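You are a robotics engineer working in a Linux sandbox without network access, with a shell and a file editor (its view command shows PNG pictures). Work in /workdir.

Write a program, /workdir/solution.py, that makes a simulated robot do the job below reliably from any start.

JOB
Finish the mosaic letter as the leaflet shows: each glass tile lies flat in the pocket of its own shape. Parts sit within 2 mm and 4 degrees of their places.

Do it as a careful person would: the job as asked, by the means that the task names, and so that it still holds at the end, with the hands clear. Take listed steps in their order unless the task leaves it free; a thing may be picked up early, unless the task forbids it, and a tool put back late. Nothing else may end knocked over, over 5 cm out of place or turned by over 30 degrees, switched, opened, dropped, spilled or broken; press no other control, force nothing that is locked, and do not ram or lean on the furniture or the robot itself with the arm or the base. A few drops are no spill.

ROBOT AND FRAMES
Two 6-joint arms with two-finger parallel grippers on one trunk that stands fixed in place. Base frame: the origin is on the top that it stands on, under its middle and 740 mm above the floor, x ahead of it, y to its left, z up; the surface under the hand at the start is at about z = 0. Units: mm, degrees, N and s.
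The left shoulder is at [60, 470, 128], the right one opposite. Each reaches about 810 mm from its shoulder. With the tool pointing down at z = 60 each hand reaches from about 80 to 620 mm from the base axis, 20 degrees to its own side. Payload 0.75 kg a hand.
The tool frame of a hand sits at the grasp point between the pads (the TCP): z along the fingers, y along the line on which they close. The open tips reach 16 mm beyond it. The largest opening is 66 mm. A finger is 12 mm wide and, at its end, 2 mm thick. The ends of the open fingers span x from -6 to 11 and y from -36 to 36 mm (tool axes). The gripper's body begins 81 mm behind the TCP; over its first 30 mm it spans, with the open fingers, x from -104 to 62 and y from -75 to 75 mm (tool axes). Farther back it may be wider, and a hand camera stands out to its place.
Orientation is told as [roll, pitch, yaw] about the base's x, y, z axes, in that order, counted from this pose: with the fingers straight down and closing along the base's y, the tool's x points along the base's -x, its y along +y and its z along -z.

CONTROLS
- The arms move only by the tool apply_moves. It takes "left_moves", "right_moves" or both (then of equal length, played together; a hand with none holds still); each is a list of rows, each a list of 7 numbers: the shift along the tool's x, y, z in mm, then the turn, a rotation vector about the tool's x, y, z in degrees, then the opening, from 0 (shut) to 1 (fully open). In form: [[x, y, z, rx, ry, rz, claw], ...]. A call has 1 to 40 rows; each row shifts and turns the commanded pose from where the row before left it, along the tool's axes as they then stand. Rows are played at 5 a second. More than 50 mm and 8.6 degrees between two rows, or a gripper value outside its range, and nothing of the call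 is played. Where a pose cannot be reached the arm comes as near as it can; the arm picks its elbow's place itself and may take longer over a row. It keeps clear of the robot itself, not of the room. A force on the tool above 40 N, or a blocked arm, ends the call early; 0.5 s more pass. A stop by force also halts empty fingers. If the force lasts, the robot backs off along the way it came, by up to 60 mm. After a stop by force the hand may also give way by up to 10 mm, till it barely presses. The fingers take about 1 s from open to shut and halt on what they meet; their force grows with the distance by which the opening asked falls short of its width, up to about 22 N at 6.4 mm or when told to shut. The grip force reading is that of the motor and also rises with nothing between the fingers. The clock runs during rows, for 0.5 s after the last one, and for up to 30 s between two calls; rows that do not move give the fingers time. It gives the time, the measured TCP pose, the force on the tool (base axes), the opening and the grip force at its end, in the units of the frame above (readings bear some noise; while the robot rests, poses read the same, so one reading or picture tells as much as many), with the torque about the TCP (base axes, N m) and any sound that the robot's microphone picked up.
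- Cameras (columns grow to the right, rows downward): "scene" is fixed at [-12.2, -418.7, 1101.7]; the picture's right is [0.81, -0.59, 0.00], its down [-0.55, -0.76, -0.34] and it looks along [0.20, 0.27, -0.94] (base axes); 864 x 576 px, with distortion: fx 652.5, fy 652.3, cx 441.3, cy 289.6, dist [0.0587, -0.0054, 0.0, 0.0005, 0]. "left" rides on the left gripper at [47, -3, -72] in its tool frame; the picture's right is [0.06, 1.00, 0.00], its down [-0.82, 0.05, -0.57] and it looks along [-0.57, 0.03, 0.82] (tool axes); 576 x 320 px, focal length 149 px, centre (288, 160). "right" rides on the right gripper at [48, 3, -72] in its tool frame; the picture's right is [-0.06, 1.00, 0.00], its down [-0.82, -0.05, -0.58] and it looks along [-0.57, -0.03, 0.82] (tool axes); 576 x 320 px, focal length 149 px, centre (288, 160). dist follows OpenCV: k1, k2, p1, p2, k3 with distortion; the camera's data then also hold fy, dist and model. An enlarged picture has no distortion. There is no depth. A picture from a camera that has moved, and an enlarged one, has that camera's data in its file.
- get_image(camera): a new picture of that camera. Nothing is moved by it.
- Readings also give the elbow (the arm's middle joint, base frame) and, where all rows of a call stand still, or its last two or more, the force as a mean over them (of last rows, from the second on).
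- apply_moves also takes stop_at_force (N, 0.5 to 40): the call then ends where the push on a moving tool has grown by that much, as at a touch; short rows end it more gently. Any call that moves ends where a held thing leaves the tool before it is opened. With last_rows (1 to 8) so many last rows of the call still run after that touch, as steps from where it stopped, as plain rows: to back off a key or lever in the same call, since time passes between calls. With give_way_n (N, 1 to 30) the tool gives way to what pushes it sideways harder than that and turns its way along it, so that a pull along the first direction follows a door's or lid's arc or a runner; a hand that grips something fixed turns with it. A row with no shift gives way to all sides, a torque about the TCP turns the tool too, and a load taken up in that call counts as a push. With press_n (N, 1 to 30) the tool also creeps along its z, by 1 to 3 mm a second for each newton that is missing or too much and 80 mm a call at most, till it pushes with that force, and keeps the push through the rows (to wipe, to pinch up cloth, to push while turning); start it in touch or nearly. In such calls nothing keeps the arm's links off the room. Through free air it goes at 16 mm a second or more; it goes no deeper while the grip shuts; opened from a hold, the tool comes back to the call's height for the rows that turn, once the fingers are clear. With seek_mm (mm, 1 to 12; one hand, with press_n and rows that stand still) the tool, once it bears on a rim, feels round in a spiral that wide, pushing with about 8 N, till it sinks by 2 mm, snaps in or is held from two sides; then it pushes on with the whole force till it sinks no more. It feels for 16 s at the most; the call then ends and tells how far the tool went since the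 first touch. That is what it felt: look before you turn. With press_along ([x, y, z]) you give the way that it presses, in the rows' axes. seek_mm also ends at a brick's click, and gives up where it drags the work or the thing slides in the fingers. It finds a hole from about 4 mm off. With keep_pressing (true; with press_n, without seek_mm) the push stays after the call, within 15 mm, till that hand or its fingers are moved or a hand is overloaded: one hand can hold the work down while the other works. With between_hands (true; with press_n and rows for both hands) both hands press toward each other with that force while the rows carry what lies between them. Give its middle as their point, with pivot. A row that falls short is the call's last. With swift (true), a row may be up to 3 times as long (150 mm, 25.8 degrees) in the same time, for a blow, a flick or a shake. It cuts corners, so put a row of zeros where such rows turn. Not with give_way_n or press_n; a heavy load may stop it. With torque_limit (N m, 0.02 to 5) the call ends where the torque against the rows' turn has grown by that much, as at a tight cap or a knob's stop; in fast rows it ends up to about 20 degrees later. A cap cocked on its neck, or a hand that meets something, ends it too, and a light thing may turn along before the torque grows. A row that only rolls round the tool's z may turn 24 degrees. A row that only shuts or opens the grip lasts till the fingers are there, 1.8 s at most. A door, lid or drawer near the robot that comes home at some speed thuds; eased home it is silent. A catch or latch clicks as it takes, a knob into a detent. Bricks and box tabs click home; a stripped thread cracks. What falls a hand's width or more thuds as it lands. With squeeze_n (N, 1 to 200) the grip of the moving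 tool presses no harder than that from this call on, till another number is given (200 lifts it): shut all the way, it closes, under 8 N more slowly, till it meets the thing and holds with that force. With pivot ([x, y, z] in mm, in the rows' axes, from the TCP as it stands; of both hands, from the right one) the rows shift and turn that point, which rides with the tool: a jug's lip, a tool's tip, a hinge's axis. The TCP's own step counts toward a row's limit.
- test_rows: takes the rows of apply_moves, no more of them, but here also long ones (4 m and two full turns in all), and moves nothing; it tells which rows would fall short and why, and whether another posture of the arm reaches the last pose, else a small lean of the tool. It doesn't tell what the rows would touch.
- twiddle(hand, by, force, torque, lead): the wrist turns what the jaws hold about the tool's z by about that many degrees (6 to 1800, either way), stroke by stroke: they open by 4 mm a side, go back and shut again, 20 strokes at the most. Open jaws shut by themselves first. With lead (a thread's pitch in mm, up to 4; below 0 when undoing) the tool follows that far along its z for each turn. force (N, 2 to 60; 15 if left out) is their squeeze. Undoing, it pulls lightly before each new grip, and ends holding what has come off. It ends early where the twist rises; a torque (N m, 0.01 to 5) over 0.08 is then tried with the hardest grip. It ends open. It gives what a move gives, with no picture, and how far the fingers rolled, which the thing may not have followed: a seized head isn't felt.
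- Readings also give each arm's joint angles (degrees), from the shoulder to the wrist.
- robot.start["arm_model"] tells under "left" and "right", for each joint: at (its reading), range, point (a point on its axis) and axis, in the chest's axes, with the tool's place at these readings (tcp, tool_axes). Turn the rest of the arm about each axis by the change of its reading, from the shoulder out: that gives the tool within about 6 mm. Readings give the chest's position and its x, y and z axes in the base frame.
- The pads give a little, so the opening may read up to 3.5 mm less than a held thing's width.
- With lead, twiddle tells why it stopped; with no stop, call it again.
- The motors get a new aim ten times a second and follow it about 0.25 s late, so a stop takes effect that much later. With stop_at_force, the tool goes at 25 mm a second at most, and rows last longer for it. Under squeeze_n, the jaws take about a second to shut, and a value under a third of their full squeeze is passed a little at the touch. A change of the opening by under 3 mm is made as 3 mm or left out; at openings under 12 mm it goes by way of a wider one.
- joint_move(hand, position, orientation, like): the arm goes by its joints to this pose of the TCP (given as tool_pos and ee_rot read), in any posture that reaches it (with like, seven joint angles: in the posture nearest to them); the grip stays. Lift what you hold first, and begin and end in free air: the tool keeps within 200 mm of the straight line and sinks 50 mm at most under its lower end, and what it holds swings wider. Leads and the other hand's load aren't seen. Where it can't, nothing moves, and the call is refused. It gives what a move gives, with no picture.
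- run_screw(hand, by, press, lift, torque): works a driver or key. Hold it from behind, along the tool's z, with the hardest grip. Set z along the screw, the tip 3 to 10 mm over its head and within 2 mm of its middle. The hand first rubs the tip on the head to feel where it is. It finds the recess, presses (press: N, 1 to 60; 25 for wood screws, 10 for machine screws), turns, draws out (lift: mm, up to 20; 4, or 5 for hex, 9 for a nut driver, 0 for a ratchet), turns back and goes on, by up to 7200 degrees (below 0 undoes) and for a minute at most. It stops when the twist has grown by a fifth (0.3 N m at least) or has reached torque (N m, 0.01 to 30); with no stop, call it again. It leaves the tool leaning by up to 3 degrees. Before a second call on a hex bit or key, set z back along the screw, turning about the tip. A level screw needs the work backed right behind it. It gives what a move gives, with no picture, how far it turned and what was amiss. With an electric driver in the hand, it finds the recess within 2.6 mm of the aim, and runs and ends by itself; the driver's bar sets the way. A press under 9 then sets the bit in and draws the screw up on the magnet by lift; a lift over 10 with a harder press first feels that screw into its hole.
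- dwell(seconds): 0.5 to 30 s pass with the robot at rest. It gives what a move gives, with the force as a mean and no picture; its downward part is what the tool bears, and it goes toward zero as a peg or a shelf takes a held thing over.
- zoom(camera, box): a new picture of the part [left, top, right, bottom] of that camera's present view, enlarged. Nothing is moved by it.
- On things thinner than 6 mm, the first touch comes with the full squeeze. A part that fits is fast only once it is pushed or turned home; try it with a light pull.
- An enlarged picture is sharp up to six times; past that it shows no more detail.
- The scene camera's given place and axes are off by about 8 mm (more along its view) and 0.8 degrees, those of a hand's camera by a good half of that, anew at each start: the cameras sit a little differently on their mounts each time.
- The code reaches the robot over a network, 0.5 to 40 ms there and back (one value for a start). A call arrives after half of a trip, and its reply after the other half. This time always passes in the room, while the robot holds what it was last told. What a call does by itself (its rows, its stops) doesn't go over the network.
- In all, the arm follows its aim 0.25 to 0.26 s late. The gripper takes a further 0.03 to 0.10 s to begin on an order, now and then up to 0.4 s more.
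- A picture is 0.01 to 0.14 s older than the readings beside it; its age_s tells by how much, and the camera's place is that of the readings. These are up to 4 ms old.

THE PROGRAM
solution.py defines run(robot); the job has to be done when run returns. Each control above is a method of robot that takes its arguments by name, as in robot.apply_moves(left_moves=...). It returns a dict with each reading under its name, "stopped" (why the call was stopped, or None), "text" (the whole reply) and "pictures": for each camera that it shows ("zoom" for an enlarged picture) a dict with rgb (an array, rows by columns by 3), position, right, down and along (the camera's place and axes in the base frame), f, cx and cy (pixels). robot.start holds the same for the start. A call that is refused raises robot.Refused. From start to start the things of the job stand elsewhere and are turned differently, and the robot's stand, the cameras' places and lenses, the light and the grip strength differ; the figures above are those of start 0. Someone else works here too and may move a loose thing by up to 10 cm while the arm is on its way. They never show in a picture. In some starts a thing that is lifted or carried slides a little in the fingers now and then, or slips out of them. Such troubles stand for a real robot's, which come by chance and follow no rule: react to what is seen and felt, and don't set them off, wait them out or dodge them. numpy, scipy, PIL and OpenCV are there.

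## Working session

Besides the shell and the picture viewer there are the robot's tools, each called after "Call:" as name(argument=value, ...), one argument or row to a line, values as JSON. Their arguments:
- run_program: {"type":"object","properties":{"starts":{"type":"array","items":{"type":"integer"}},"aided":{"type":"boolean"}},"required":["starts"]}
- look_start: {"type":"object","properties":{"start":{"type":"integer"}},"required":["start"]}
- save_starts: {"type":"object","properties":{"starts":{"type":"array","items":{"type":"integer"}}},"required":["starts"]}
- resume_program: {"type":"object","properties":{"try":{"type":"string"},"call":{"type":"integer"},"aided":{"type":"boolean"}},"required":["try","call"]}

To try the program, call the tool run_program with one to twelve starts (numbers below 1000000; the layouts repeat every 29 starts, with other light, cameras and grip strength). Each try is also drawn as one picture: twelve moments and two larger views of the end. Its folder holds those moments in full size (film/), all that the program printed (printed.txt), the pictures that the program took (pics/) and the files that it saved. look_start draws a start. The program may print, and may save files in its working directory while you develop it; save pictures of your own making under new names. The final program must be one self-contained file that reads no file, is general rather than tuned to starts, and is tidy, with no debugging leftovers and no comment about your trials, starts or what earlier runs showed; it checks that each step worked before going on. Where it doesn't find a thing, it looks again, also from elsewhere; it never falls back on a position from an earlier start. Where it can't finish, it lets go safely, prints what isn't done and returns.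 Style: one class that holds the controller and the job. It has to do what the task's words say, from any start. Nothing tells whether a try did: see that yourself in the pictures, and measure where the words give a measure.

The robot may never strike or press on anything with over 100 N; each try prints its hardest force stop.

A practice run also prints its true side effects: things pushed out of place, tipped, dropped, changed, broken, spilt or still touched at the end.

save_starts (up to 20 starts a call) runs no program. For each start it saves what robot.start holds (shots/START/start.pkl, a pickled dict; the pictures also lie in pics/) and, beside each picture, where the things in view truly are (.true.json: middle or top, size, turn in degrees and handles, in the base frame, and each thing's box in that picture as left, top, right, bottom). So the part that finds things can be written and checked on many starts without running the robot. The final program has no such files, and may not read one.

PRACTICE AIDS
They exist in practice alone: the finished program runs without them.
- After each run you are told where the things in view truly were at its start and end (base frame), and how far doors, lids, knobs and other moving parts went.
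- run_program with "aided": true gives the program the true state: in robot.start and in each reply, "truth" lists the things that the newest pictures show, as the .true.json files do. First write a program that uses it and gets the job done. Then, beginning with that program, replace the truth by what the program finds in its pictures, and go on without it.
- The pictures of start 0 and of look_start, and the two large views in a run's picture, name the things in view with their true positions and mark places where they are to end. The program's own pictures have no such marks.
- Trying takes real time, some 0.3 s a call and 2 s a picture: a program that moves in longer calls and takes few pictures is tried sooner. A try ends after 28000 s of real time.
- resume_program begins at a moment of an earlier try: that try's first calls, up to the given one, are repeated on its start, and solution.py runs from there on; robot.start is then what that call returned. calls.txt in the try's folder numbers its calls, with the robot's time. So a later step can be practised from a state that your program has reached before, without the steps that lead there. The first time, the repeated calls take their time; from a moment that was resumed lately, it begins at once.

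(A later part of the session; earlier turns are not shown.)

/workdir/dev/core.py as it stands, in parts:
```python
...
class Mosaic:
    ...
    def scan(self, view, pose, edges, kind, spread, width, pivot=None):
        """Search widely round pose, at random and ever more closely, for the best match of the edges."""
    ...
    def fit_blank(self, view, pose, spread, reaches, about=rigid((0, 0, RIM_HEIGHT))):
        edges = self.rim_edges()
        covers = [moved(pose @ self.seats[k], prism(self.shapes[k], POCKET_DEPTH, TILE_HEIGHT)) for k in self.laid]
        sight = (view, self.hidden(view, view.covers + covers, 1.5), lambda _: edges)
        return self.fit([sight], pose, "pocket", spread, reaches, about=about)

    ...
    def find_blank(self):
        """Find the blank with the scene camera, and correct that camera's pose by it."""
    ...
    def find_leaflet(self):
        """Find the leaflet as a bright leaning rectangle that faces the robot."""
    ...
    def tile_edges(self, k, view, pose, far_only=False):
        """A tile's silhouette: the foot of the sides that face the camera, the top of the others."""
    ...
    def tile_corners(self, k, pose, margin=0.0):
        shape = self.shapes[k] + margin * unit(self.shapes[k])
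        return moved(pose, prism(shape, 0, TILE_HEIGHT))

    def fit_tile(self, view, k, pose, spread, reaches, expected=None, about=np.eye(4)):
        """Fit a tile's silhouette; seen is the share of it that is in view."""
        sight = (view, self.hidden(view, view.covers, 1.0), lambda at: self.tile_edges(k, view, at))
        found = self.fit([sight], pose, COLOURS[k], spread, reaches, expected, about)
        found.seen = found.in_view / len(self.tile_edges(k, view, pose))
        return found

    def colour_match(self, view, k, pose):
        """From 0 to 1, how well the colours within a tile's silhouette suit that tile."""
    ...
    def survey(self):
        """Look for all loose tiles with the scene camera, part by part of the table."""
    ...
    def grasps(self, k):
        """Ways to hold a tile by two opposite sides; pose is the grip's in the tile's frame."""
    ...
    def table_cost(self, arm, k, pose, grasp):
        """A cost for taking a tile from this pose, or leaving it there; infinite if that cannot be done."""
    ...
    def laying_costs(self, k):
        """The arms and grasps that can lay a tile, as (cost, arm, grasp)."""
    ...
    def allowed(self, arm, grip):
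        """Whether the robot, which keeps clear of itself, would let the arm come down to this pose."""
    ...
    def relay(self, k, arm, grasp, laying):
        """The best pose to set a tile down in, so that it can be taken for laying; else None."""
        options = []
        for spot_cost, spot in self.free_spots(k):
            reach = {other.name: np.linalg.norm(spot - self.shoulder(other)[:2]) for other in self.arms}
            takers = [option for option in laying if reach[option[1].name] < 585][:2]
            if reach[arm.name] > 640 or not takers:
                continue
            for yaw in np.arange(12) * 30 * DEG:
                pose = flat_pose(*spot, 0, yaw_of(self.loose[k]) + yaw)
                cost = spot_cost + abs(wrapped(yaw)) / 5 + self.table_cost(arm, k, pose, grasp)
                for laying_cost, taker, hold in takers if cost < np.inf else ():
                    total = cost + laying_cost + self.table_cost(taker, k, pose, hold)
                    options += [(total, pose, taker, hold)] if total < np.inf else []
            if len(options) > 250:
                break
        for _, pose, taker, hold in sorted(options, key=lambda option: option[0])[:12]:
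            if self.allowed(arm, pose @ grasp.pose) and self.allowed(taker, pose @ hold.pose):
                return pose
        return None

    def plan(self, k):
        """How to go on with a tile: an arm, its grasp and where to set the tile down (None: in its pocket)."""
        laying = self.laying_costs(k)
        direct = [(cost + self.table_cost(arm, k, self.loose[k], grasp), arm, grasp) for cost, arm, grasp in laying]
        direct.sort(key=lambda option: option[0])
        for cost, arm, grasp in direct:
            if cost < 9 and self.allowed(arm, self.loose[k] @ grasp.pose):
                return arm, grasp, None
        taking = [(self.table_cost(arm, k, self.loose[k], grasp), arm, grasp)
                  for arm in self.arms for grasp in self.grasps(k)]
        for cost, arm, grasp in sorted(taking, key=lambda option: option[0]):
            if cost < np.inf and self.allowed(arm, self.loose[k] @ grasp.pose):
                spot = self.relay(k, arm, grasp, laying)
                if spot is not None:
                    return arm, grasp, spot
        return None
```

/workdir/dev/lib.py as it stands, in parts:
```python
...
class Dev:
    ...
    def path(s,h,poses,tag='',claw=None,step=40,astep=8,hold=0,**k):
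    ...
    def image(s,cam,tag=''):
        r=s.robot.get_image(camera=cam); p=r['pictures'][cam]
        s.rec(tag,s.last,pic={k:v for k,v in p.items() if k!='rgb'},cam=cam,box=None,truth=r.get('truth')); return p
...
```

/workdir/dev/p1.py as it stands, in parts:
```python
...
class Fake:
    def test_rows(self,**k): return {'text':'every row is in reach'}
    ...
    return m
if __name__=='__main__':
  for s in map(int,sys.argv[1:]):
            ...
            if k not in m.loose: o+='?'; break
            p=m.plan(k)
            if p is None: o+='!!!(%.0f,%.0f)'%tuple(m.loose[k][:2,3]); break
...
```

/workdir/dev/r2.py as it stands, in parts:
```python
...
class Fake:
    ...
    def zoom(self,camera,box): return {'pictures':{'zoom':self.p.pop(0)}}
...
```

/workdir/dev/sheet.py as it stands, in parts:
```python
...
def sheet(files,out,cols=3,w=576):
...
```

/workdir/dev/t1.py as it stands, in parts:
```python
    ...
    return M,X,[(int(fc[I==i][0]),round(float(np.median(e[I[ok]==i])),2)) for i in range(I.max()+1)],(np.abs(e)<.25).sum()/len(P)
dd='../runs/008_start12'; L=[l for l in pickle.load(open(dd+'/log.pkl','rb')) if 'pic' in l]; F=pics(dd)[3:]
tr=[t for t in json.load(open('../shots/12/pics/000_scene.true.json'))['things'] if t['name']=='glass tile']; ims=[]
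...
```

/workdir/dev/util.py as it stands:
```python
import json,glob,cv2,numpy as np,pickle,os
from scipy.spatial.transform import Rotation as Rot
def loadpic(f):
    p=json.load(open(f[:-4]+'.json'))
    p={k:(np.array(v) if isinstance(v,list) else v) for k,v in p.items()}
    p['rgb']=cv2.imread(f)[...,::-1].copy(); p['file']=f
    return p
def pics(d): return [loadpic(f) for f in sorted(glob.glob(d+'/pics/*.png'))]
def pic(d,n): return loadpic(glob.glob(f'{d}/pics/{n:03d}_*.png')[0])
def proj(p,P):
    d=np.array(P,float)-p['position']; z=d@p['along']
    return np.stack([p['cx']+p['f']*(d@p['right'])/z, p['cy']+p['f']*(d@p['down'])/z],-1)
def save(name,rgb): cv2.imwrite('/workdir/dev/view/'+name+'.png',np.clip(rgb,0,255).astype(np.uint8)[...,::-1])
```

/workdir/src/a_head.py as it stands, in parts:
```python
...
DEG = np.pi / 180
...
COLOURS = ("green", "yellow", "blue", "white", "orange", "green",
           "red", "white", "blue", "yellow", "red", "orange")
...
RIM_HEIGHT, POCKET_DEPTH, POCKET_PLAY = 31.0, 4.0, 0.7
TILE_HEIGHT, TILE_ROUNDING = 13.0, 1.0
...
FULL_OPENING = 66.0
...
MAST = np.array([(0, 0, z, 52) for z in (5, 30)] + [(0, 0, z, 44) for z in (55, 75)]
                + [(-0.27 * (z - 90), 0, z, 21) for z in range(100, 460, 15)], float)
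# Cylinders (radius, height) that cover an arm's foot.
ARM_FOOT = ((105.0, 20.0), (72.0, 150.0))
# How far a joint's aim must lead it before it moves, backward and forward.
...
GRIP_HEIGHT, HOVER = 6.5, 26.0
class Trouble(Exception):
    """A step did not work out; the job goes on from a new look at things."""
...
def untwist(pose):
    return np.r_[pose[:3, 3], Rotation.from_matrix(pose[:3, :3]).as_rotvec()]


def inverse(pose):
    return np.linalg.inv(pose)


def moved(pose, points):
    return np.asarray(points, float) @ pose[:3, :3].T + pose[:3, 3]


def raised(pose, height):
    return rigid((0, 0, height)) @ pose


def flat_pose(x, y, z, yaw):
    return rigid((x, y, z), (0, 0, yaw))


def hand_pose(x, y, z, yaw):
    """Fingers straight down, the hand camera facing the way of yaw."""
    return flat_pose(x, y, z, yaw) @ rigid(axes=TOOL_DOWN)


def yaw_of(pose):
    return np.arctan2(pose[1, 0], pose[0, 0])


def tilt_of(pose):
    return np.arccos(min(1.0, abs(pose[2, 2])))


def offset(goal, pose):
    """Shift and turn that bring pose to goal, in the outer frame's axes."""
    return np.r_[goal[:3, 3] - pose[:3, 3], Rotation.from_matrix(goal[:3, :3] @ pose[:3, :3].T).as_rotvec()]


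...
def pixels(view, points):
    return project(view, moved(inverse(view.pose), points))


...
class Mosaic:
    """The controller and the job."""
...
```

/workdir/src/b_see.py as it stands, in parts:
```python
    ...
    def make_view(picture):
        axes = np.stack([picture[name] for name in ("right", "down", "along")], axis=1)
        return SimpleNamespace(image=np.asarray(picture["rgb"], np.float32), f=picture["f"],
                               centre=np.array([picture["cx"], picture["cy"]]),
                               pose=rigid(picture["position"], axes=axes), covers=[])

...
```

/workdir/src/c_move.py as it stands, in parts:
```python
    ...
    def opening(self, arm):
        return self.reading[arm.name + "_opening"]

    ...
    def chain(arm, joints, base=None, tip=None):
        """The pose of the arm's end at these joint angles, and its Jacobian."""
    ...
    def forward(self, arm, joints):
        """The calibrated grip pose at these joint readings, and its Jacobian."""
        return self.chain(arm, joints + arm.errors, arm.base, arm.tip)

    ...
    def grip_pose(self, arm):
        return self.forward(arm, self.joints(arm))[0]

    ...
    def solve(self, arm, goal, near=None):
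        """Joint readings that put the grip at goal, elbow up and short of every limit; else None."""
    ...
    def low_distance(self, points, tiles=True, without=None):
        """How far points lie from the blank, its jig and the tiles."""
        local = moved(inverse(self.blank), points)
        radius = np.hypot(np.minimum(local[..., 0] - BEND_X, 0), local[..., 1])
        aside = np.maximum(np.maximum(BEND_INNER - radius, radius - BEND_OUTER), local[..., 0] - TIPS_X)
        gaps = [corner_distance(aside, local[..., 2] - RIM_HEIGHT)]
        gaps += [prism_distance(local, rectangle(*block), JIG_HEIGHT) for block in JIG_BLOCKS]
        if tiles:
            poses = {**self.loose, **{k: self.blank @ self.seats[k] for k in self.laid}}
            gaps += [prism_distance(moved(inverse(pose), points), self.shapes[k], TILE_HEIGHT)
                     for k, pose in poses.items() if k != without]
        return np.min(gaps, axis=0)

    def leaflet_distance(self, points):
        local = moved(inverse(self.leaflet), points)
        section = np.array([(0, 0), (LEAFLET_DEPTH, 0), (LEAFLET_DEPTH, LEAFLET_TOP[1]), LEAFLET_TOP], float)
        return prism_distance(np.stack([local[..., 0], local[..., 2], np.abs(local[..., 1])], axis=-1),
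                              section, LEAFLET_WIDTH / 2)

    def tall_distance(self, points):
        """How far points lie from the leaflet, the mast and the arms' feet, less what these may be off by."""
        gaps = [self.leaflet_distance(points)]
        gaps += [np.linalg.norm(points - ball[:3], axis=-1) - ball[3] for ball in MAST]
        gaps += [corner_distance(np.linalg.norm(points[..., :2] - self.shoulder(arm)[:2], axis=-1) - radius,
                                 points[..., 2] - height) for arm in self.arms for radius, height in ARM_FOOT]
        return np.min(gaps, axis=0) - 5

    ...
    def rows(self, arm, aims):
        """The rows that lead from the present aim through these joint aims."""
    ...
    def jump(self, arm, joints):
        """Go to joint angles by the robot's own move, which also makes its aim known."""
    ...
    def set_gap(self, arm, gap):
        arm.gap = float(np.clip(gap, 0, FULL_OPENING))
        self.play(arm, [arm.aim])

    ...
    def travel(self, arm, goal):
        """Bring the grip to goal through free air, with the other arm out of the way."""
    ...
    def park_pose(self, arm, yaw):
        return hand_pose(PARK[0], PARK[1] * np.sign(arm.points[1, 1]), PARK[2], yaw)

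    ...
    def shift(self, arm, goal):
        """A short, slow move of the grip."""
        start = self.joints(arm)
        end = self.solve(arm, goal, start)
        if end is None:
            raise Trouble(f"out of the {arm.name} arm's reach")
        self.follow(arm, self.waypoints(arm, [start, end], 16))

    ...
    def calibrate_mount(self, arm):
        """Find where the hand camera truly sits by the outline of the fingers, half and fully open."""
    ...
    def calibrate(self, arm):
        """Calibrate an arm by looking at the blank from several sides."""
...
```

View /workdir/dev/view/s.png

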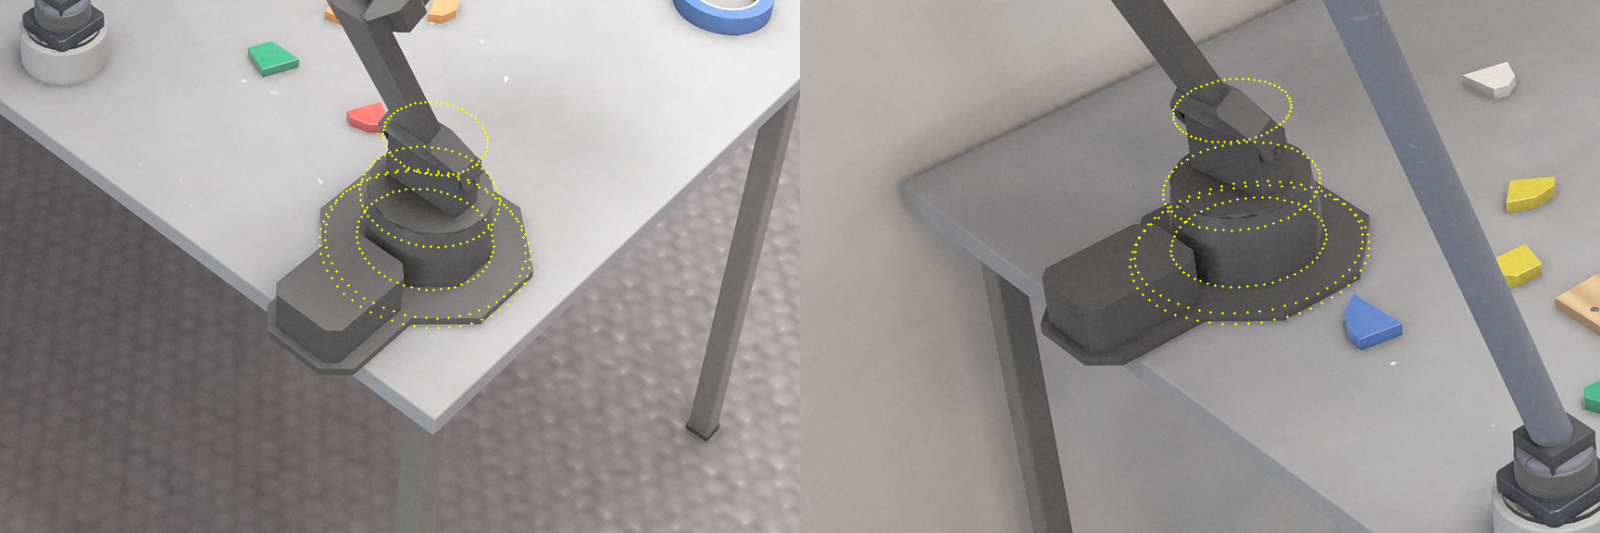

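```bash
cd /workdir && python3 - <<'E'
p='src/a_head.py'; s=open(p).read()
s=s.replace("ARM_FOOT = ((105.0, 20.0), (72.0, 150.0))","ARM_FOOT = ((102.0, 6.0), (66.0, 72.0), (36.0, 150.0))")
open(p,'w').write(s)
p='src/c_move.py'; s=open(p).read()
s=s.replace('''        gaps = [self.leaflet_distance(points)]
        gaps += [np.linalg.norm(points - ball[:3], axis=-1) - ball[3] for ball in MAST]''','''        gaps = [self.leaflet_distance(points) - 6]
        gaps += [np.linalg.norm(points - ball[:3], axis=-1) - ball[3] - 4 for ball in MAST]''').replace("return np.min(gaps, axis=0) - 5","return np.min(gaps, axis=0)")
open(p,'w').write(s)
p='src/d_plan.py'; s=open(p).read()
s=s.replace("""            takers = [option for option in laying if reach[option[1].name] < 585][:2]
""","""            takers = [option for option in laying if reach[option[1].name] < 585 and option[0] < laying[0][0] + 2][:2]
""")
old=s[s.index("    def plan("):]
new='''    def plan(self, k, relayed):
        """How to go on with a tile: an arm, its grasp and where to set the tile down (None: in its pocket)."""
        laying = self.laying_costs(k)
        options = [(cost + self.table_cost(arm, k, self.loose[k], grasp), arm, grasp, True)
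                   for cost, arm, grasp in laying]
        options += [(self.table_cost(arm, k, self.loose[k], grasp) + (12 if relayed else 4), arm, grasp, False)
                    for arm in self.arms for grasp in self.grasps(k) if laying]
        for cost, arm, grasp, direct in sorted(options, key=lambda option: option[0]):
            if cost < np.inf and self.allowed(arm, self.loose[k] @ grasp.pose):
                spot = None if direct else self.relay(k, arm, grasp, laying)
                if direct or spot is not None:
                    return arm, grasp, spot
        return None

'''
s=s.replace(old,new)
open(p,'w').write(s)
p='dev/p1.py'; s=open(p).read()
s=s.replace("m.plan(k)","m.plan(k,it>0)")
open(p,'w').write(s)
E
cat > src/e_job.py <<'E'
    # ------------------------------------------------------- picking and laying

    def locate(self, arm, k):
        """Look closely at a tile where the map has it, and correct the map; tells whether it is there."""
        expected = self.loose[k]
        view = self.look(arm, self.tile_corners(k, expected, 22))
        edges = self.tile_edges(k, view, expected)
        for spread in ((4, 4, 1, 0.005, 0.005, 0.05), (9, 9, 2, 0.01, 0.01, 0.2)):
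            pose = self.scan(view, expected, edges, COLOURS[k], spread, 1.5)
            pose = flat_pose(*pose[:3, 3], yaw_of(pose))
            found = self.fit_tile(view, k, pose, (5, 5, 3, 0.002, 0.002, 0.1), (2.0, 1.2, 0.8, 0.5))
            if found.support > 0.7 and found.seen > 0.5 and self.colour_match(view, k, found.pose) > 0.2:
                self.loose[k] = found.pose
                return True
        return False

    def check_load(self, arm, view, spread):
        """Measure anew how the tile sits in the fingers; spread is in the grip's axes."""
        load, grip = arm.load, self.grip_pose(arm)
        found = self.fit_tile(view, load.tile, grip @ load.pose, spread, (2.5, 1.5, 0.8, 0.5), about=inverse(load.pose))
        if found.support > 0.6:
            load.pose = inverse(grip) @ found.pose
        return found.support > 0.6

    def pick(self, arm, k, grasp):
        """From above a tile: go down, grip it, see how it is held, and lift it."""
        grip = self.loose[k] @ grasp.pose
        self.steer(arm, raised(grip, HOVER - 8), (1.5, 6.0, 1.0 * DEG, 2.0 * DEG), 3)
        self.shift(arm, grip)
        if not self.steer(arm, grip, (1.0, 1.0, 0.6 * DEG, 1.5 * DEG)) \
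                and np.linalg.norm(offset(grip, self.grip_pose(arm))[:3]) > 2.5:
            raise Trouble(f"the fingers do not get down beside tile {k + 1}")
        self.set_gap(arm, 0)
        if not -5 < self.opening(arm) - grasp.width < 2.5:
            raise Trouble(f"the fingers missed tile {k + 1}")
        arm.load = SimpleNamespace(tile=k, grasp=grasp, opening=self.opening(arm),
                                   pose=inverse(self.grip_pose(arm)) @ self.loose[k])
        view = self.look(arm, self.tile_corners(k, self.loose[k], 8))
        if not self.check_load(arm, view, (2, 2, 0.3, 0.003, 0.003, 0.08)):
            raise Trouble(f"tile {k + 1} does not sit in the fingers as it should")
        self.shift(arm, raised(self.grip_pose(arm), HOVER))
        del self.loose[k]

    def release(self, arm):
        """Open the fingers a little and draw them up."""
        self.set_gap(arm, arm.load.grasp.width + 6)
        arm.load = None
        self.shift(arm, raised(self.grip_pose(arm), HOVER))

    def lower(self, arm, goal, beyond):
        """Swing the shoulder alone down to the height of goal and beyond; gives the height left over."""
        joints = self.joints(arm)
        pose, jacobian = self.forward(arm, joints)
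        swing = np.eye(6)[1] * (goal[2, 3] - beyond - pose[2, 3]) / jacobian[2, 1]
        lead = arm.lead.mean(axis=0)
        lead[1] = arm.lead[int(swing[1] > 0), 1]
        self.play(arm, [joints + lead + swing * share for share in (0.25, 0.5, 0.75, 1.0)])
        return self.grip_pose(arm)[2, 3] - goal[2, 3]

    def set_down(self, arm, spot):
        """Leave the held tile on the table."""
        k = arm.load.tile
        goal = spot @ inverse(arm.load.pose)
        self.travel(arm, raised(goal, HOVER))
        self.shift(arm, raised(goal, 4))
        self.steer(arm, raised(goal, 4), (2.5, 2.5, 1.0 * DEG, 3 * DEG), 3)
        self.lower(arm, goal, 2.0)
        lying = self.grip_pose(arm) @ arm.load.pose
        self.loose[k] = flat_pose(*lying[:2, 3], 0, yaw_of(lying))
        self.release(arm)

    def aim_at_pocket(self, arm):
        """The seat of the held tile as the hand camera now sees it."""
        k, load = arm.load.tile, arm.load
        seat = self.blank @ self.seats[k]
        view = self.look(arm, self.tile_corners(k, seat, 50))
        if not self.check_load(arm, view, (1.0, 0.3, 1.0, 0.003, 0.01, 0.02)):
            raise Trouble(f"tile {k + 1} has moved in the fingers")
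        view.covers.append(self.tile_corners(k, self.grip_pose(arm) @ load.pose))
        found = self.fit_blank(view, self.blank, (3, 3, 3, 0.01, 0.01, 0.02), (3.0, 2.0, 1.2, 0.8, 0.5), self.seats[k])
        if found.support < 0.5 or found.matches < 60:
            raise Trouble(f"pocket {k + 1} is not seen")
        return found.pose @ self.seats[k]

    def lay(self, arm):
        """Steer the held tile into its pocket and let go."""
        k, load = arm.load.tile, arm.load
        self.travel(arm, raised(self.blank @ self.seats[k], TILE_HEIGHT + 8) @ inverse(load.pose))
        for _ in range(5):
            seat = self.aim_at_pocket(arm)
            goal = seat @ inverse(load.pose)
            if self.grip_pose(arm)[2, 3] - goal[2, 3] > TILE_HEIGHT:
                self.steer(arm, raised(goal, TILE_HEIGHT + 5), (1.5, 4.0, 1.0 * DEG, 2.0 * DEG), 3)
            brink = self.solve(arm, raised(goal, POCKET_DEPTH - 0.5), self.joints(arm))
            above = self.forward(arm, brink + np.eye(6)[1] * 4.0 / self.forward(arm, brink)[1][2, 1])[0]
            self.shift(arm, above)
            self.steer(arm, above, (0.3, 2.0, 1.0 * DEG, 0.5 * DEG), 10)
            if self.lower(arm, goal, 2.5) < POCKET_DEPTH - 1.8:
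                self.release(arm)
                self.laid.add(k)
                return
            self.shift(arm, raised(self.grip_pose(arm), 6))
        raise Trouble(f"tile {k + 1} does not go into its pocket")

    def handle(self, k, relayed):
        """Take a tile one stage further."""
        arm, grasp, spot = self.plan(k, relayed)
        arm.gap = min(grasp.width + 16, FULL_OPENING)
        self.travel(arm, raised(self.loose[k] @ grasp.pose, HOVER))
        if not self.locate(arm, k):
            raise Trouble(f"tile {k + 1} is not where it was")
        self.pick(arm, k, grasp)
        if spot is None:
            self.lay(arm)
        else:
            self.set_down(arm, spot)
E
cat > dev/dbg.py <<'E'


import pickle, time, traceback
def mm(v,n=1): return '['+' '.join('%.*f'%(n,x) for x in v)+']'
def six(v): return mm(np.r_[v[:3],np.degrees(v[3:6])])
class Dev(Mosaic):
    def __init__(self,robot):
        super().__init__(robot); self.log=[]; self.n=0; self.t0=time.time(); self.f=open('log.txt','w')
    def say(self,*a): print('%4.0f'%self.reading['time'],*a,file=self.f,flush=True)
    def dump(self): pickle.dump(self.log,open('log.pkl','wb'))
    def look(self,arm,points=None):
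        v=super().look(arm,points); v.n=self.n; self.n+=1
        self.log.append(dict(ev='look',n=v.n,cam=arm.name if arm else 'scene',pose=v.pose,covers=list(v.covers),blank=self.blank,loose=dict(self.loose),laid=set(self.laid),
            grip=self.grip_pose(arm) if arm else None,opening=self.opening(arm) if arm else None,load=(arm.load.tile,arm.load.pose) if arm and arm.load else None))
        return v
    def fit(self,sights,pose,kind,*a,**k):
        r=super().fit(sights,pose,kind,*a,**k); v=sights[0][0]
        self.log.append(dict(ev='fit',n=getattr(v,'n',-1),kind=kind,start=pose,pose=r.pose,m=r.matches,v=r.in_view,edges=sights[0][2](r.pose) if r.support>.5 or not self.quiet else None))
        if not self.quiet: self.say('   fit #%d'%getattr(v,'n',-1),kind,'%d/%d'%(r.matches,r.in_view),'z %.1f'%r.pose[2,3],'d',six(untwist(inverse(pose)@r.pose)))
        return r
    quiet=False
    def spot_tiles(self,*a,**k):
        self.quiet=True; r=super().spot_tiles(*a,**k); self.quiet=False
        self.say('  spot #%d'%a[0].n,*['%d:%.2f(%.0f,%.0f)'%(k,s,*p[:2,3]) for s,k,p in r if s>.55]); return r
    def play(self,arm,aims):
        q0=self.joints(arm)
        try: super().play(arm,aims)
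        finally: self.log.append(dict(ev='play',arm=arm.name,q0=q0,aims=np.array(aims),q=self.joints(arm),lead=arm.lead.copy(),gap=arm.gap,force=self.reading[arm.name+'_ft_force'],t=self.reading['time'],text=self.reading['text'][:200]))
    nn=0
    def nudge(self,arm,joints,change):
        super().nudge(arm,joints,change); self.nn+=1
        self.log.append(dict(ev='nudge',arm=arm.name,q0=joints,change=change,q=self.joints(arm)))
    def steer(self,arm,goal,*a,**k):
        e0=offset(goal,self.grip_pose(arm)); self.nn=0; r=super().steer(arm,goal,*a,**k)
        self.say('   steer',six(e0),'->',self.nn,r,six(offset(goal,self.grip_pose(arm))) if self.nn else ''); return r
    def lower(self,arm,goal,*a):
        r=super().lower(arm,goal,*a); self.say('   LOWER',six(offset(self.grip_pose(arm),goal)),'F',self.reading[arm.name+'_ft_force']); return r
    def check_load(self,arm,*a):
        r=super().check_load(arm,*a)
        self.say('   load',r,six(untwist(arm.load.pose@arm.load.grasp.pose)),'open %.1f/%.1f'%(self.opening(arm),arm.load.grasp.width)); return r
    def plan(self,k,*a):
        t=time.time(); r=super().plan(k,*a)
        self.say('PLAN',k,COLOURS[k],mm(self.loose[k][:2,3],0),*([] if r is None else [r[0].name,'lean %.0f'%(tilt_of(r[1].pose)/DEG),'cost %.1f'%r[1].cost,'' if r[2] is None else '-> '+mm(r[2][:2,3],0)]),'(%.0fs; real %.0f)'%(time.time()-t,time.time()-self.t0)); return r
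E
cat > dev/s3.py <<'E'
def run(robot):
    truth=robot.start['truth']
    m=Dev(robot)
    try:
        for arm in m.arms:
            m.jump(arm,m.solve(arm,m.park_pose(arm,0))); arm.parked=True
        m.find_blank(); m.find_leaflet()
        for arm in m.arms:
            m.say('CAL',m.calibrate_mount(arm),m.calibrate(arm))
        m.survey()
        for k in range(12):
            if k not in m.loose: continue
            for it in range(3):
                m.handle(k,it>0)
                if k in m.laid: break
            if len(m.laid)>=4: break
    except Exception: traceback.print_exc()
    m.dump(); print(m.laid)
E
cat > dev/build.sh <<'E'
#!/bin/bash
# usage: build.sh [dev scripts]
cd /workdir; cat src/[a-y]_*.py > dev/core.py; cat dev/core.py "$@" > solution.py; python3 -m py_compile solution.py; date
E
bash dev/build.sh dev/dbg.py dev/s3.py
```

```text
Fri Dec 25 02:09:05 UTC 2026
```

Call:
run_program(
  starts=[3,12],
  aided=true,
)

```text
start 3: the program ran to its end; ended at 93 s after 465 calls; force stops 0; side effects: none; picture: runs/013_start3/film.png
truly, at the start (base frame, mm): glass tile middle [197.0, -273.0, 7.0], turned 74.0 degrees; glass tile middle [484.0, 455.0, 7.0], turned -141.0 degrees; glass tile middle [212.0, -67.0, 7.0], turned -36.0 degrees; glass tile middle [240.0, 307.0, 7.0], turned -162.0 degrees; glass tile middle [314.0, -214.0, 7.0], turned -155.0 degrees; glass tile middle [361.0, 393.0, 7.0], turned -141.0 degrees; glass tile middle [357.0, -68.0, 7.0], turned -79.0 degrees; glass tile middle [370.0, -321.0, 7.0], turned 91.0 degrees; glass tile middle [316.0, 487.0, 7.0], turned 96.0 degrees; glass tile middle [121.0, 152.0, 7.0], turned -5.0 degrees; glass tile middle [218.0, 435.0, 7.0],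 turned -84.0 degrees; glass tile middle [129.0, 20.0, 7.0], turned 86.0 degrees; mosaic letter blank middle [302.0, 90.0, 16.0], turned -90.0 degrees; leaflet middle [562.0, 156.0, 133.0], turned -93.0 degrees
truly, at the end (base frame, mm): glass tile middle [197.0, -273.0, 7.0], turned 74.0 degrees; glass tile middle [484.0, 455.0, 7.0], turned -141.0 degrees; glass tile middle [212.0, -67.0, 7.0], turned -36.0 degrees; glass tile middle [240.0, 307.0, 7.0], turned -162.0 degrees; glass tile middle [314.0, -214.0, 7.0], turned -155.0 degrees; glass tile middle [361.0, 393.0, 7.0], turned -141.0 degrees; glass tile middle [357.0, -68.0, 7.0], turned -79.0 degrees; glass tile middle [370.0, -321.0, 7.0], turned 91.0 degrees; glass tile middle [316.0, 487.0, 7.0], turned 96.0 degrees; glass tile middle [121.0, 152.0, 7.0], turned -5.0 degrees; glass tile middle [218.0, 435.0, 7.0], turned -84.0 degrees; glass tile middle [129.0, 20.0, 7.0], turned 86.0 degrees; mosaic letter blank middle [302.0, 90.0, 16.0], turned -90.0 degrees; glue bottle middle [600.0, 660.0, 88.0], turned -80.0 degrees; leaflet middle [562.0, 156.0, 133.0], turned -93.0 degrees
Traceback (most recent call last):
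  File "solution.py", line 1221, in run
    m.handle(k,it>0)
    ~~~~~~~~^^^^^^^^
  File "solution.py", line 1155, in handle
    arm, grasp, spot = self.plan(k, relayed)
    ^^^^^^^^^^^^^^^^
TypeError: cannot unpack non-iterable NoneType object
set()

start 12: the program ran to its end; ended at 143 s after 288 calls; force stops 0; side effects: none; picture: runs/013_start12/film.png
truly, at the start (base frame, mm): glass tile middle [249.0, -183.0, 7.0], turned -145.0 degrees; glass tile middle [160.0, 359.0, 7.0], turned -65.0 degrees; glass tile middle [99.0, -198.0, 7.0], turned -6.0 degrees; glass tile middle [291.0, 208.0, 7.0], turned 101.0 degrees; glass tile middle [300.0, -336.0, 7.0], turned 116.0 degrees; glass tile middle [130.0, 84.0, 7.0], turned 147.0 degrees; glass tile middle [186.0, -272.0, 7.0], turned -82.0 degrees; glass tile middle [459.0, -341.0, 7.0], turned -168.0 degrees; glass tile middle [371.0, 381.0, 7.0], turned 90.0 degrees; glass tile middle [288.0, 288.0, 7.0], turned 98.0 degrees; glass tile middle [151.0, 183.0, 7.0], turned -167.0 degrees; glass tile middle [130.0, -84.0, 7.0], turned -37.0 degrees; mosaic letter blank middle [302.0, -10.0, 16.0], turned -90.0 degrees; leaflet middle [567.0, 29.0, 133.0], turned -90.0 degrees
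truly, at the end (base frame, mm): glass tile middle [380.0, 74.0, 33.0], turned -90.0 degrees; glass tile middle [160.0, 359.0, 7.0], turned -65.0 degrees; glass tile middle [99.0, -198.0, 7.0], turned -6.0 degrees; glass tile middle [291.0, 208.0, 7.0], turned 101.0 degrees; glass tile middle [300.0, -336.0, 7.0], turned 116.0 degrees; glass tile middle [130.0, 84.0, 7.0], turned 147.0 degrees; glass tile middle [186.0, -272.0, 7.0], turned -82.0 degrees; glass tile middle [459.0, -341.0, 7.0], turned -168.0 degrees; glass tile middle [371.0, 381.0, 7.0], turned 90.0 degrees; glass tile middle [288.0, 288.0, 7.0], turned 98.0 degrees; glass tile middle [151.0, 183.0, 7.0], turned -167.0 degrees; glass tile middle [130.0, -84.0, 7.0], turned -37.0 degrees; mosaic letter blank middle [302.0, -10.0, 16.0], turned -90.0 degrees; masking tape middle [600.0, -580.0, 13.0], turned -40.0 degrees
Traceback (most recent call last):
  File "solution.py", line 1221, in run
    m.handle(k,it>0)
    ~~~~~~~~^^^^^^^^
  File "solution.py", line 1159, in handle
    raise Trouble(f"tile {k + 1} is not where it was")
<run_path>.Trouble: tile 2 is not where it was
{0}
```

```bash
cd /workdir && sed -n '/PLAN/,$p' runs/013_start12/log.txt; grep -c test_rows runs/013_start*/calls.txt; grep -m3 -A1 test_rows runs/013_start3/calls.txt | cut -c1-300; tail -2 runs/013_start3/calls.txt | cut -c1-600
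```

```text
  59 PLAN 0 green [258 -183] right lean 0 cost 0.0 -> [145 0] (4s; real 83)
  68    fit #23 green 105/105 z 0.1 d [0.9 0.0 -2.3 0.0 -0.0 0.1]
  69    steer [-0.6 -1.2 -8.4 -0.4 0.2 0.2] -> 1 True [-0.0 -0.2 -0.6 0.0 -0.1 0.2]
  70    steer [-0.1 -0.4 0.7 0.2 0.0 -0.1] -> 0 True 
  71    fit #24 green 77/77 z -0.3 d [0.2 -0.1 -0.5 0.0 0.0 0.3]
  71    load True [-0.4 -0.1 -1.5 0.0 0.2 0.0] open 39.6/40.6
  78    steer [-0.2 0.4 3.7 0.3 -0.2 -0.0] -> 2 True [0.3 0.6 2.1 0.2 -0.1 0.4]
  80    LOWER [0.1 -0.9 -0.1 -0.3 0.2 -0.1] F [-1.4, -9.8, 6.4]
  82 PLAN 0 green [145 -1] right lean 12 cost 0.7 -> [70 120] (34s; real 140)
  90    fit #25 green 84/105 z -1.5 d [0.4 -0.0 -0.7 0.0 -0.0 -1.1]
  91    steer [-0.5 -0.7 -9.6 0.1 0.1 -0.9] -> 1 True [0.1 0.3 1.8 0.0 -0.2 -0.4]
  93    steer [-0.4 0.5 0.5 0.1 -0.1 0.0] -> 0 True 
  94    fit #26 green 71/77 z -1.7 d [-0.1 -0.1 -0.2 0.1 0.0 0.3]
  94    load True [0.7 0.3 -0.7 -0.1 -0.0 -0.4] open 39.6/40.6
  99    steer [-1.4 1.2 3.5 0.3 0.3 -0.3] -> 1 True [-0.9 0.7 -0.2 0.4 0.2 -0.5]
 100    LOWER [0.9 -1.7 -1.3 -0.8 -0.2 0.4] F [0.2, -0.7, 6.8]
 103 PLAN 0 green [71 118] left lean 36 cost 6.6  (35s; real 197)
 121    fit #27 green 105/105 z -0.2 d [0.4 0.1 -3.8 0.0 -0.0 0.2]
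 122    steer [-0.4 0.8 -8.6 0.1 0.1 -0.1] -> 1 True [-0.2 0.9 -0.8 0.0 0.2 0.1]
 123    steer [-0.6 -0.7 0.0 -0.1 -0.3 -0.1] -> 0 True 
 124    fit #28 green 79/79 z -0.2 d [0.0 0.7 0.1 0.0 -0.0 0.1]
 124    load True [0.8 0.1 -0.3 0.1 0.3 0.2] open 39.6/40.6
 129    fit #29 green 79/79 z 46.6 d [0.0 -0.1 0.1 -0.0 -0.0 0.0]
 129    load True [0.9 0.2 -0.3 0.1 0.4 0.1] open 39.6/40.6
 129    fit #29 pocket 115/121 z -0.1 d [0.5 -0.2 -0.1 0.2 -0.0 0.0]
 129    steer [-0.3 1.2 -1.4 0.1 -0.5 -0.1] -> 0 True 
 133    steer [1.1 -0.5 2.6 -0.2 -0.5 -0.2] -> 3 True [-0.1 -0.3 0.6 -0.1 -0.1 -0.1]
 134    LOWER [0.1 0.5 1.1 0.3 0.2 0.2] F [-6.5, 11.0, 7.0]
 136 PLAN 1 yellow [163 358] left lean 0 cost 1.5 -> [190 315] (8s; real 243)
 143    fit #30 yellow 45/94 z -3.5 d [1.0 -2.6 -4.4 0.0 0.0 0.4]
 143    fit #30 yellow 47/94 z -3.6 d [0.2 -1.2 -3.1 0.0 0.0 -0.7]
runs/013_start12/calls.txt:202
runs/013_start3/calls.txt:425
41 62.4 s test_rows
42 63.7 s test_rows
43 63.7 s test_rows
44 63.7 s test_rows
464 93.0 s test_rows
465 93.0 s test_rows
```

```bash
cd /workdir && cat > dev/s4.py <<'E'
def run(robot):
    m=Dev(robot)
    for arm in m.arms:
        m.jump(arm,m.solve(arm,m.park_pose(arm,0))); arm.parked=True
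    arm=m.arms[1]
    def test(grip,n):
        joints=m.solve(arm,grip); rows, last = [], m.chain(arm, arm.aim)[0]
        for aim in np.linspace(arm.aim,joints,n+1)[1:]:
            pose = m.chain(arm, aim)[0]
            step, last = untwist(inverse(last) @ pose), pose
            rows.append([*step[:3].tolist(), *np.degrees(step[3:]).tolist(), 1.0])
        t=time.time(); r=robot.test_rows(right_moves=rows); print(grip[:3,3].round(),n,r['text'][:420],[k for k in r if 'right' not in k and 'left' not in k],'%.1f'%(time.time()-t))
    test(hand_pose(197,-273,6,1),12); test(hand_pose(197,-273,6,1),1); test(hand_pose(145,0,6,1),12); test(hand_pose(0,-100,6,1),12); test(hand_pose(0,-100,6,1),1);test(hand_pose(60,90,6,1),4);test(hand_pose(191,-469,6,1.45),4)
E
bash dev/build.sh dev/dbg.py dev/s4.py
```

```text
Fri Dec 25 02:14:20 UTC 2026
```

Call:
run_program(
  starts=[3],
  aided=true,
)

```text
start 3: the program ran to its end; ended at 4 s after 9 calls; force stops 0; side effects: none; picture: runs/014_start3/film.png
truly, at the start (base frame, mm): glass tile middle [197.0, -273.0, 7.0], turned 74.0 degrees; glass tile middle [484.0, 455.0, 7.0], turned -141.0 degrees; glass tile middle [212.0, -67.0, 7.0], turned -36.0 degrees; glass tile middle [240.0, 307.0, 7.0], turned -162.0 degrees; glass tile middle [314.0, -214.0, 7.0], turned -155.0 degrees; glass tile middle [361.0, 393.0, 7.0], turned -141.0 degrees; glass tile middle [357.0, -68.0, 7.0], turned -79.0 degrees; glass tile middle [370.0, -321.0, 7.0], turned 91.0 degrees; glass tile middle [316.0, 487.0, 7.0], turned 96.0 degrees; glass tile middle [121.0, 152.0, 7.0], turned -5.0 degrees; glass tile middle [218.0, 435.0, 7.0], turned -84.0 degrees; glass tile middle [129.0, 20.0, 7.0], turned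 86.0 degrees; mosaic letter blank middle [302.0, 90.0, 16.0], turned -90.0 degrees; leaflet middle [562.0, 156.0, 133.0], turned -93.0 degrees
truly, at the end (base frame, mm): glass tile middle [197.0, -273.0, 7.0], turned 74.0 degrees; glass tile middle [484.0, 455.0, 7.0], turned -141.0 degrees; glass tile middle [212.0, -67.0, 7.0], turned -36.0 degrees; glass tile middle [240.0, 307.0, 7.0], turned -162.0 degrees; glass tile middle [314.0, -214.0, 7.0], turned -155.0 degrees; glass tile middle [361.0, 393.0, 7.0], turned -141.0 degrees; glass tile middle [357.0, -68.0, 7.0], turned -79.0 degrees; glass tile middle [370.0, -321.0, 7.0], turned 91.0 degrees; glass tile middle [316.0, 487.0, 7.0], turned 96.0 degrees; glass tile middle [121.0, 152.0, 7.0], turned -5.0 degrees; glass tile middle [218.0, 435.0, 7.0], turned -84.0 degrees; glass tile middle [129.0, 20.0, 7.0], turned 86.0 degrees; masking tape middle [600.0, -480.0, 13.0], turned -40.0 degrees; glue bottle middle [600.0, 660.0, 88.0], turned -80.0 degrees; mosaic letter blank middle [302.0, 90.0, 16.0], turned -90.0 degrees; leaflet middle [562.0, 156.0, 133.0], turned -93.0 degrees
[ 197. -273.    6.] 12 every row is in reach ['stopped', 'text', 'every row is in reach', 'truth', 'pictures'] 0.2
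[ 197. -273.    6.] 1 every row is in reach ['stopped', 'text', 'every row is in reach', 'truth', 'pictures'] 0.1
[145.   0.   6.] 12 every row is in reach ['stopped', 'text', 'every row is in reach', 'truth', 'pictures'] 0.2
[   0. -100.    6.] 12 every row is in reach ['stopped', 'text', 'every row is in reach', 'truth', 'pictures'] 0.2
[   0. -100.    6.] 1 every row is in reach ['stopped', 'text', 'every row is in reach', 'truth', 'pictures'] 0.1
[60. 90.  6.] 4 every row is in reach ['stopped', 'text', 'every row is in reach', 'truth', 'pictures'] 0.2
[ 191. -469.    6.] 4 right hand would fall short: row 4 (row 4: the arm would meet the robot's body; short by 50.0 mm and 19.0 degrees; no clear posture reaches the last pose from here) ['stopped', 'text', 'truth', 'pictures'] 0.2
```

```bash
cd /workdir && cat > dev/show.py <<'E'
import sys; sys.path.insert(0,'/workdir/dev')
from util import *; from core import *; from sheet import sheet
def load(run):
    d=sorted(glob.glob(f'/workdir/runs/{run}'))[-1]; L=pickle.load(open(d+'/log.pkl','rb')); F=sorted(glob.glob(d+'/pics/*zoom.png')); return L,F
def view_of(L,F,n):
    e=[l for l in L if l['ev']=='look' and l['n']==n][0]; p=loadpic(F[n]); v=Mosaic.make_view(p); v.pose=e['pose']; v.covers=list(e['covers']); v.n=n; return v,e
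def draw(L,F,n,W=760,marks=True):
    v,e=view_of(L,F,n); z=W/v.image.shape[1]; im=cv2.resize(v.image[...,::-1].astype(np.uint8),None,fx=z,fy=z,interpolation=cv2.INTER_CUBIC)
    fits=[l for l in L if l['ev']=='fit' and l['n']==n and l['edges'] is not None]
    for l in fits if marks else []:
        for p in pixels(v,moved(l['pose'],l['edges'][:,0]))*z-.5:
            if np.abs(p).max()<5000: cv2.circle(im,(int(p[0]*4),int(p[1]*4)),4,(255,0,255) if l['kind']!='pocket' else (255,255,0),-1,cv2.LINE_AA,2)
    cv2.putText(im,'#%d %s '%(n,e['cam'])+' '.join('%d/%d'%(l['m'],l['v']) for l in fits[:4]),(4,16),0,.5,(0,255,255),1)
    return im
if __name__=='__main__':
    cols=int(sys.argv[1]); W=1520//cols; ims=[]
    for a in sys.argv[2:]:
        if '_' in a: L,F=load(a)
        else: ims.append(draw(L,F,int(a.rstrip('r')),W,not a.endswith('r')))
    sheet(ims,'/workdir/dev/view/s.png',cols,W)
E
python3 dev/show.py 2 013_start12 23 25 29 30
```

```text
(no output)
```

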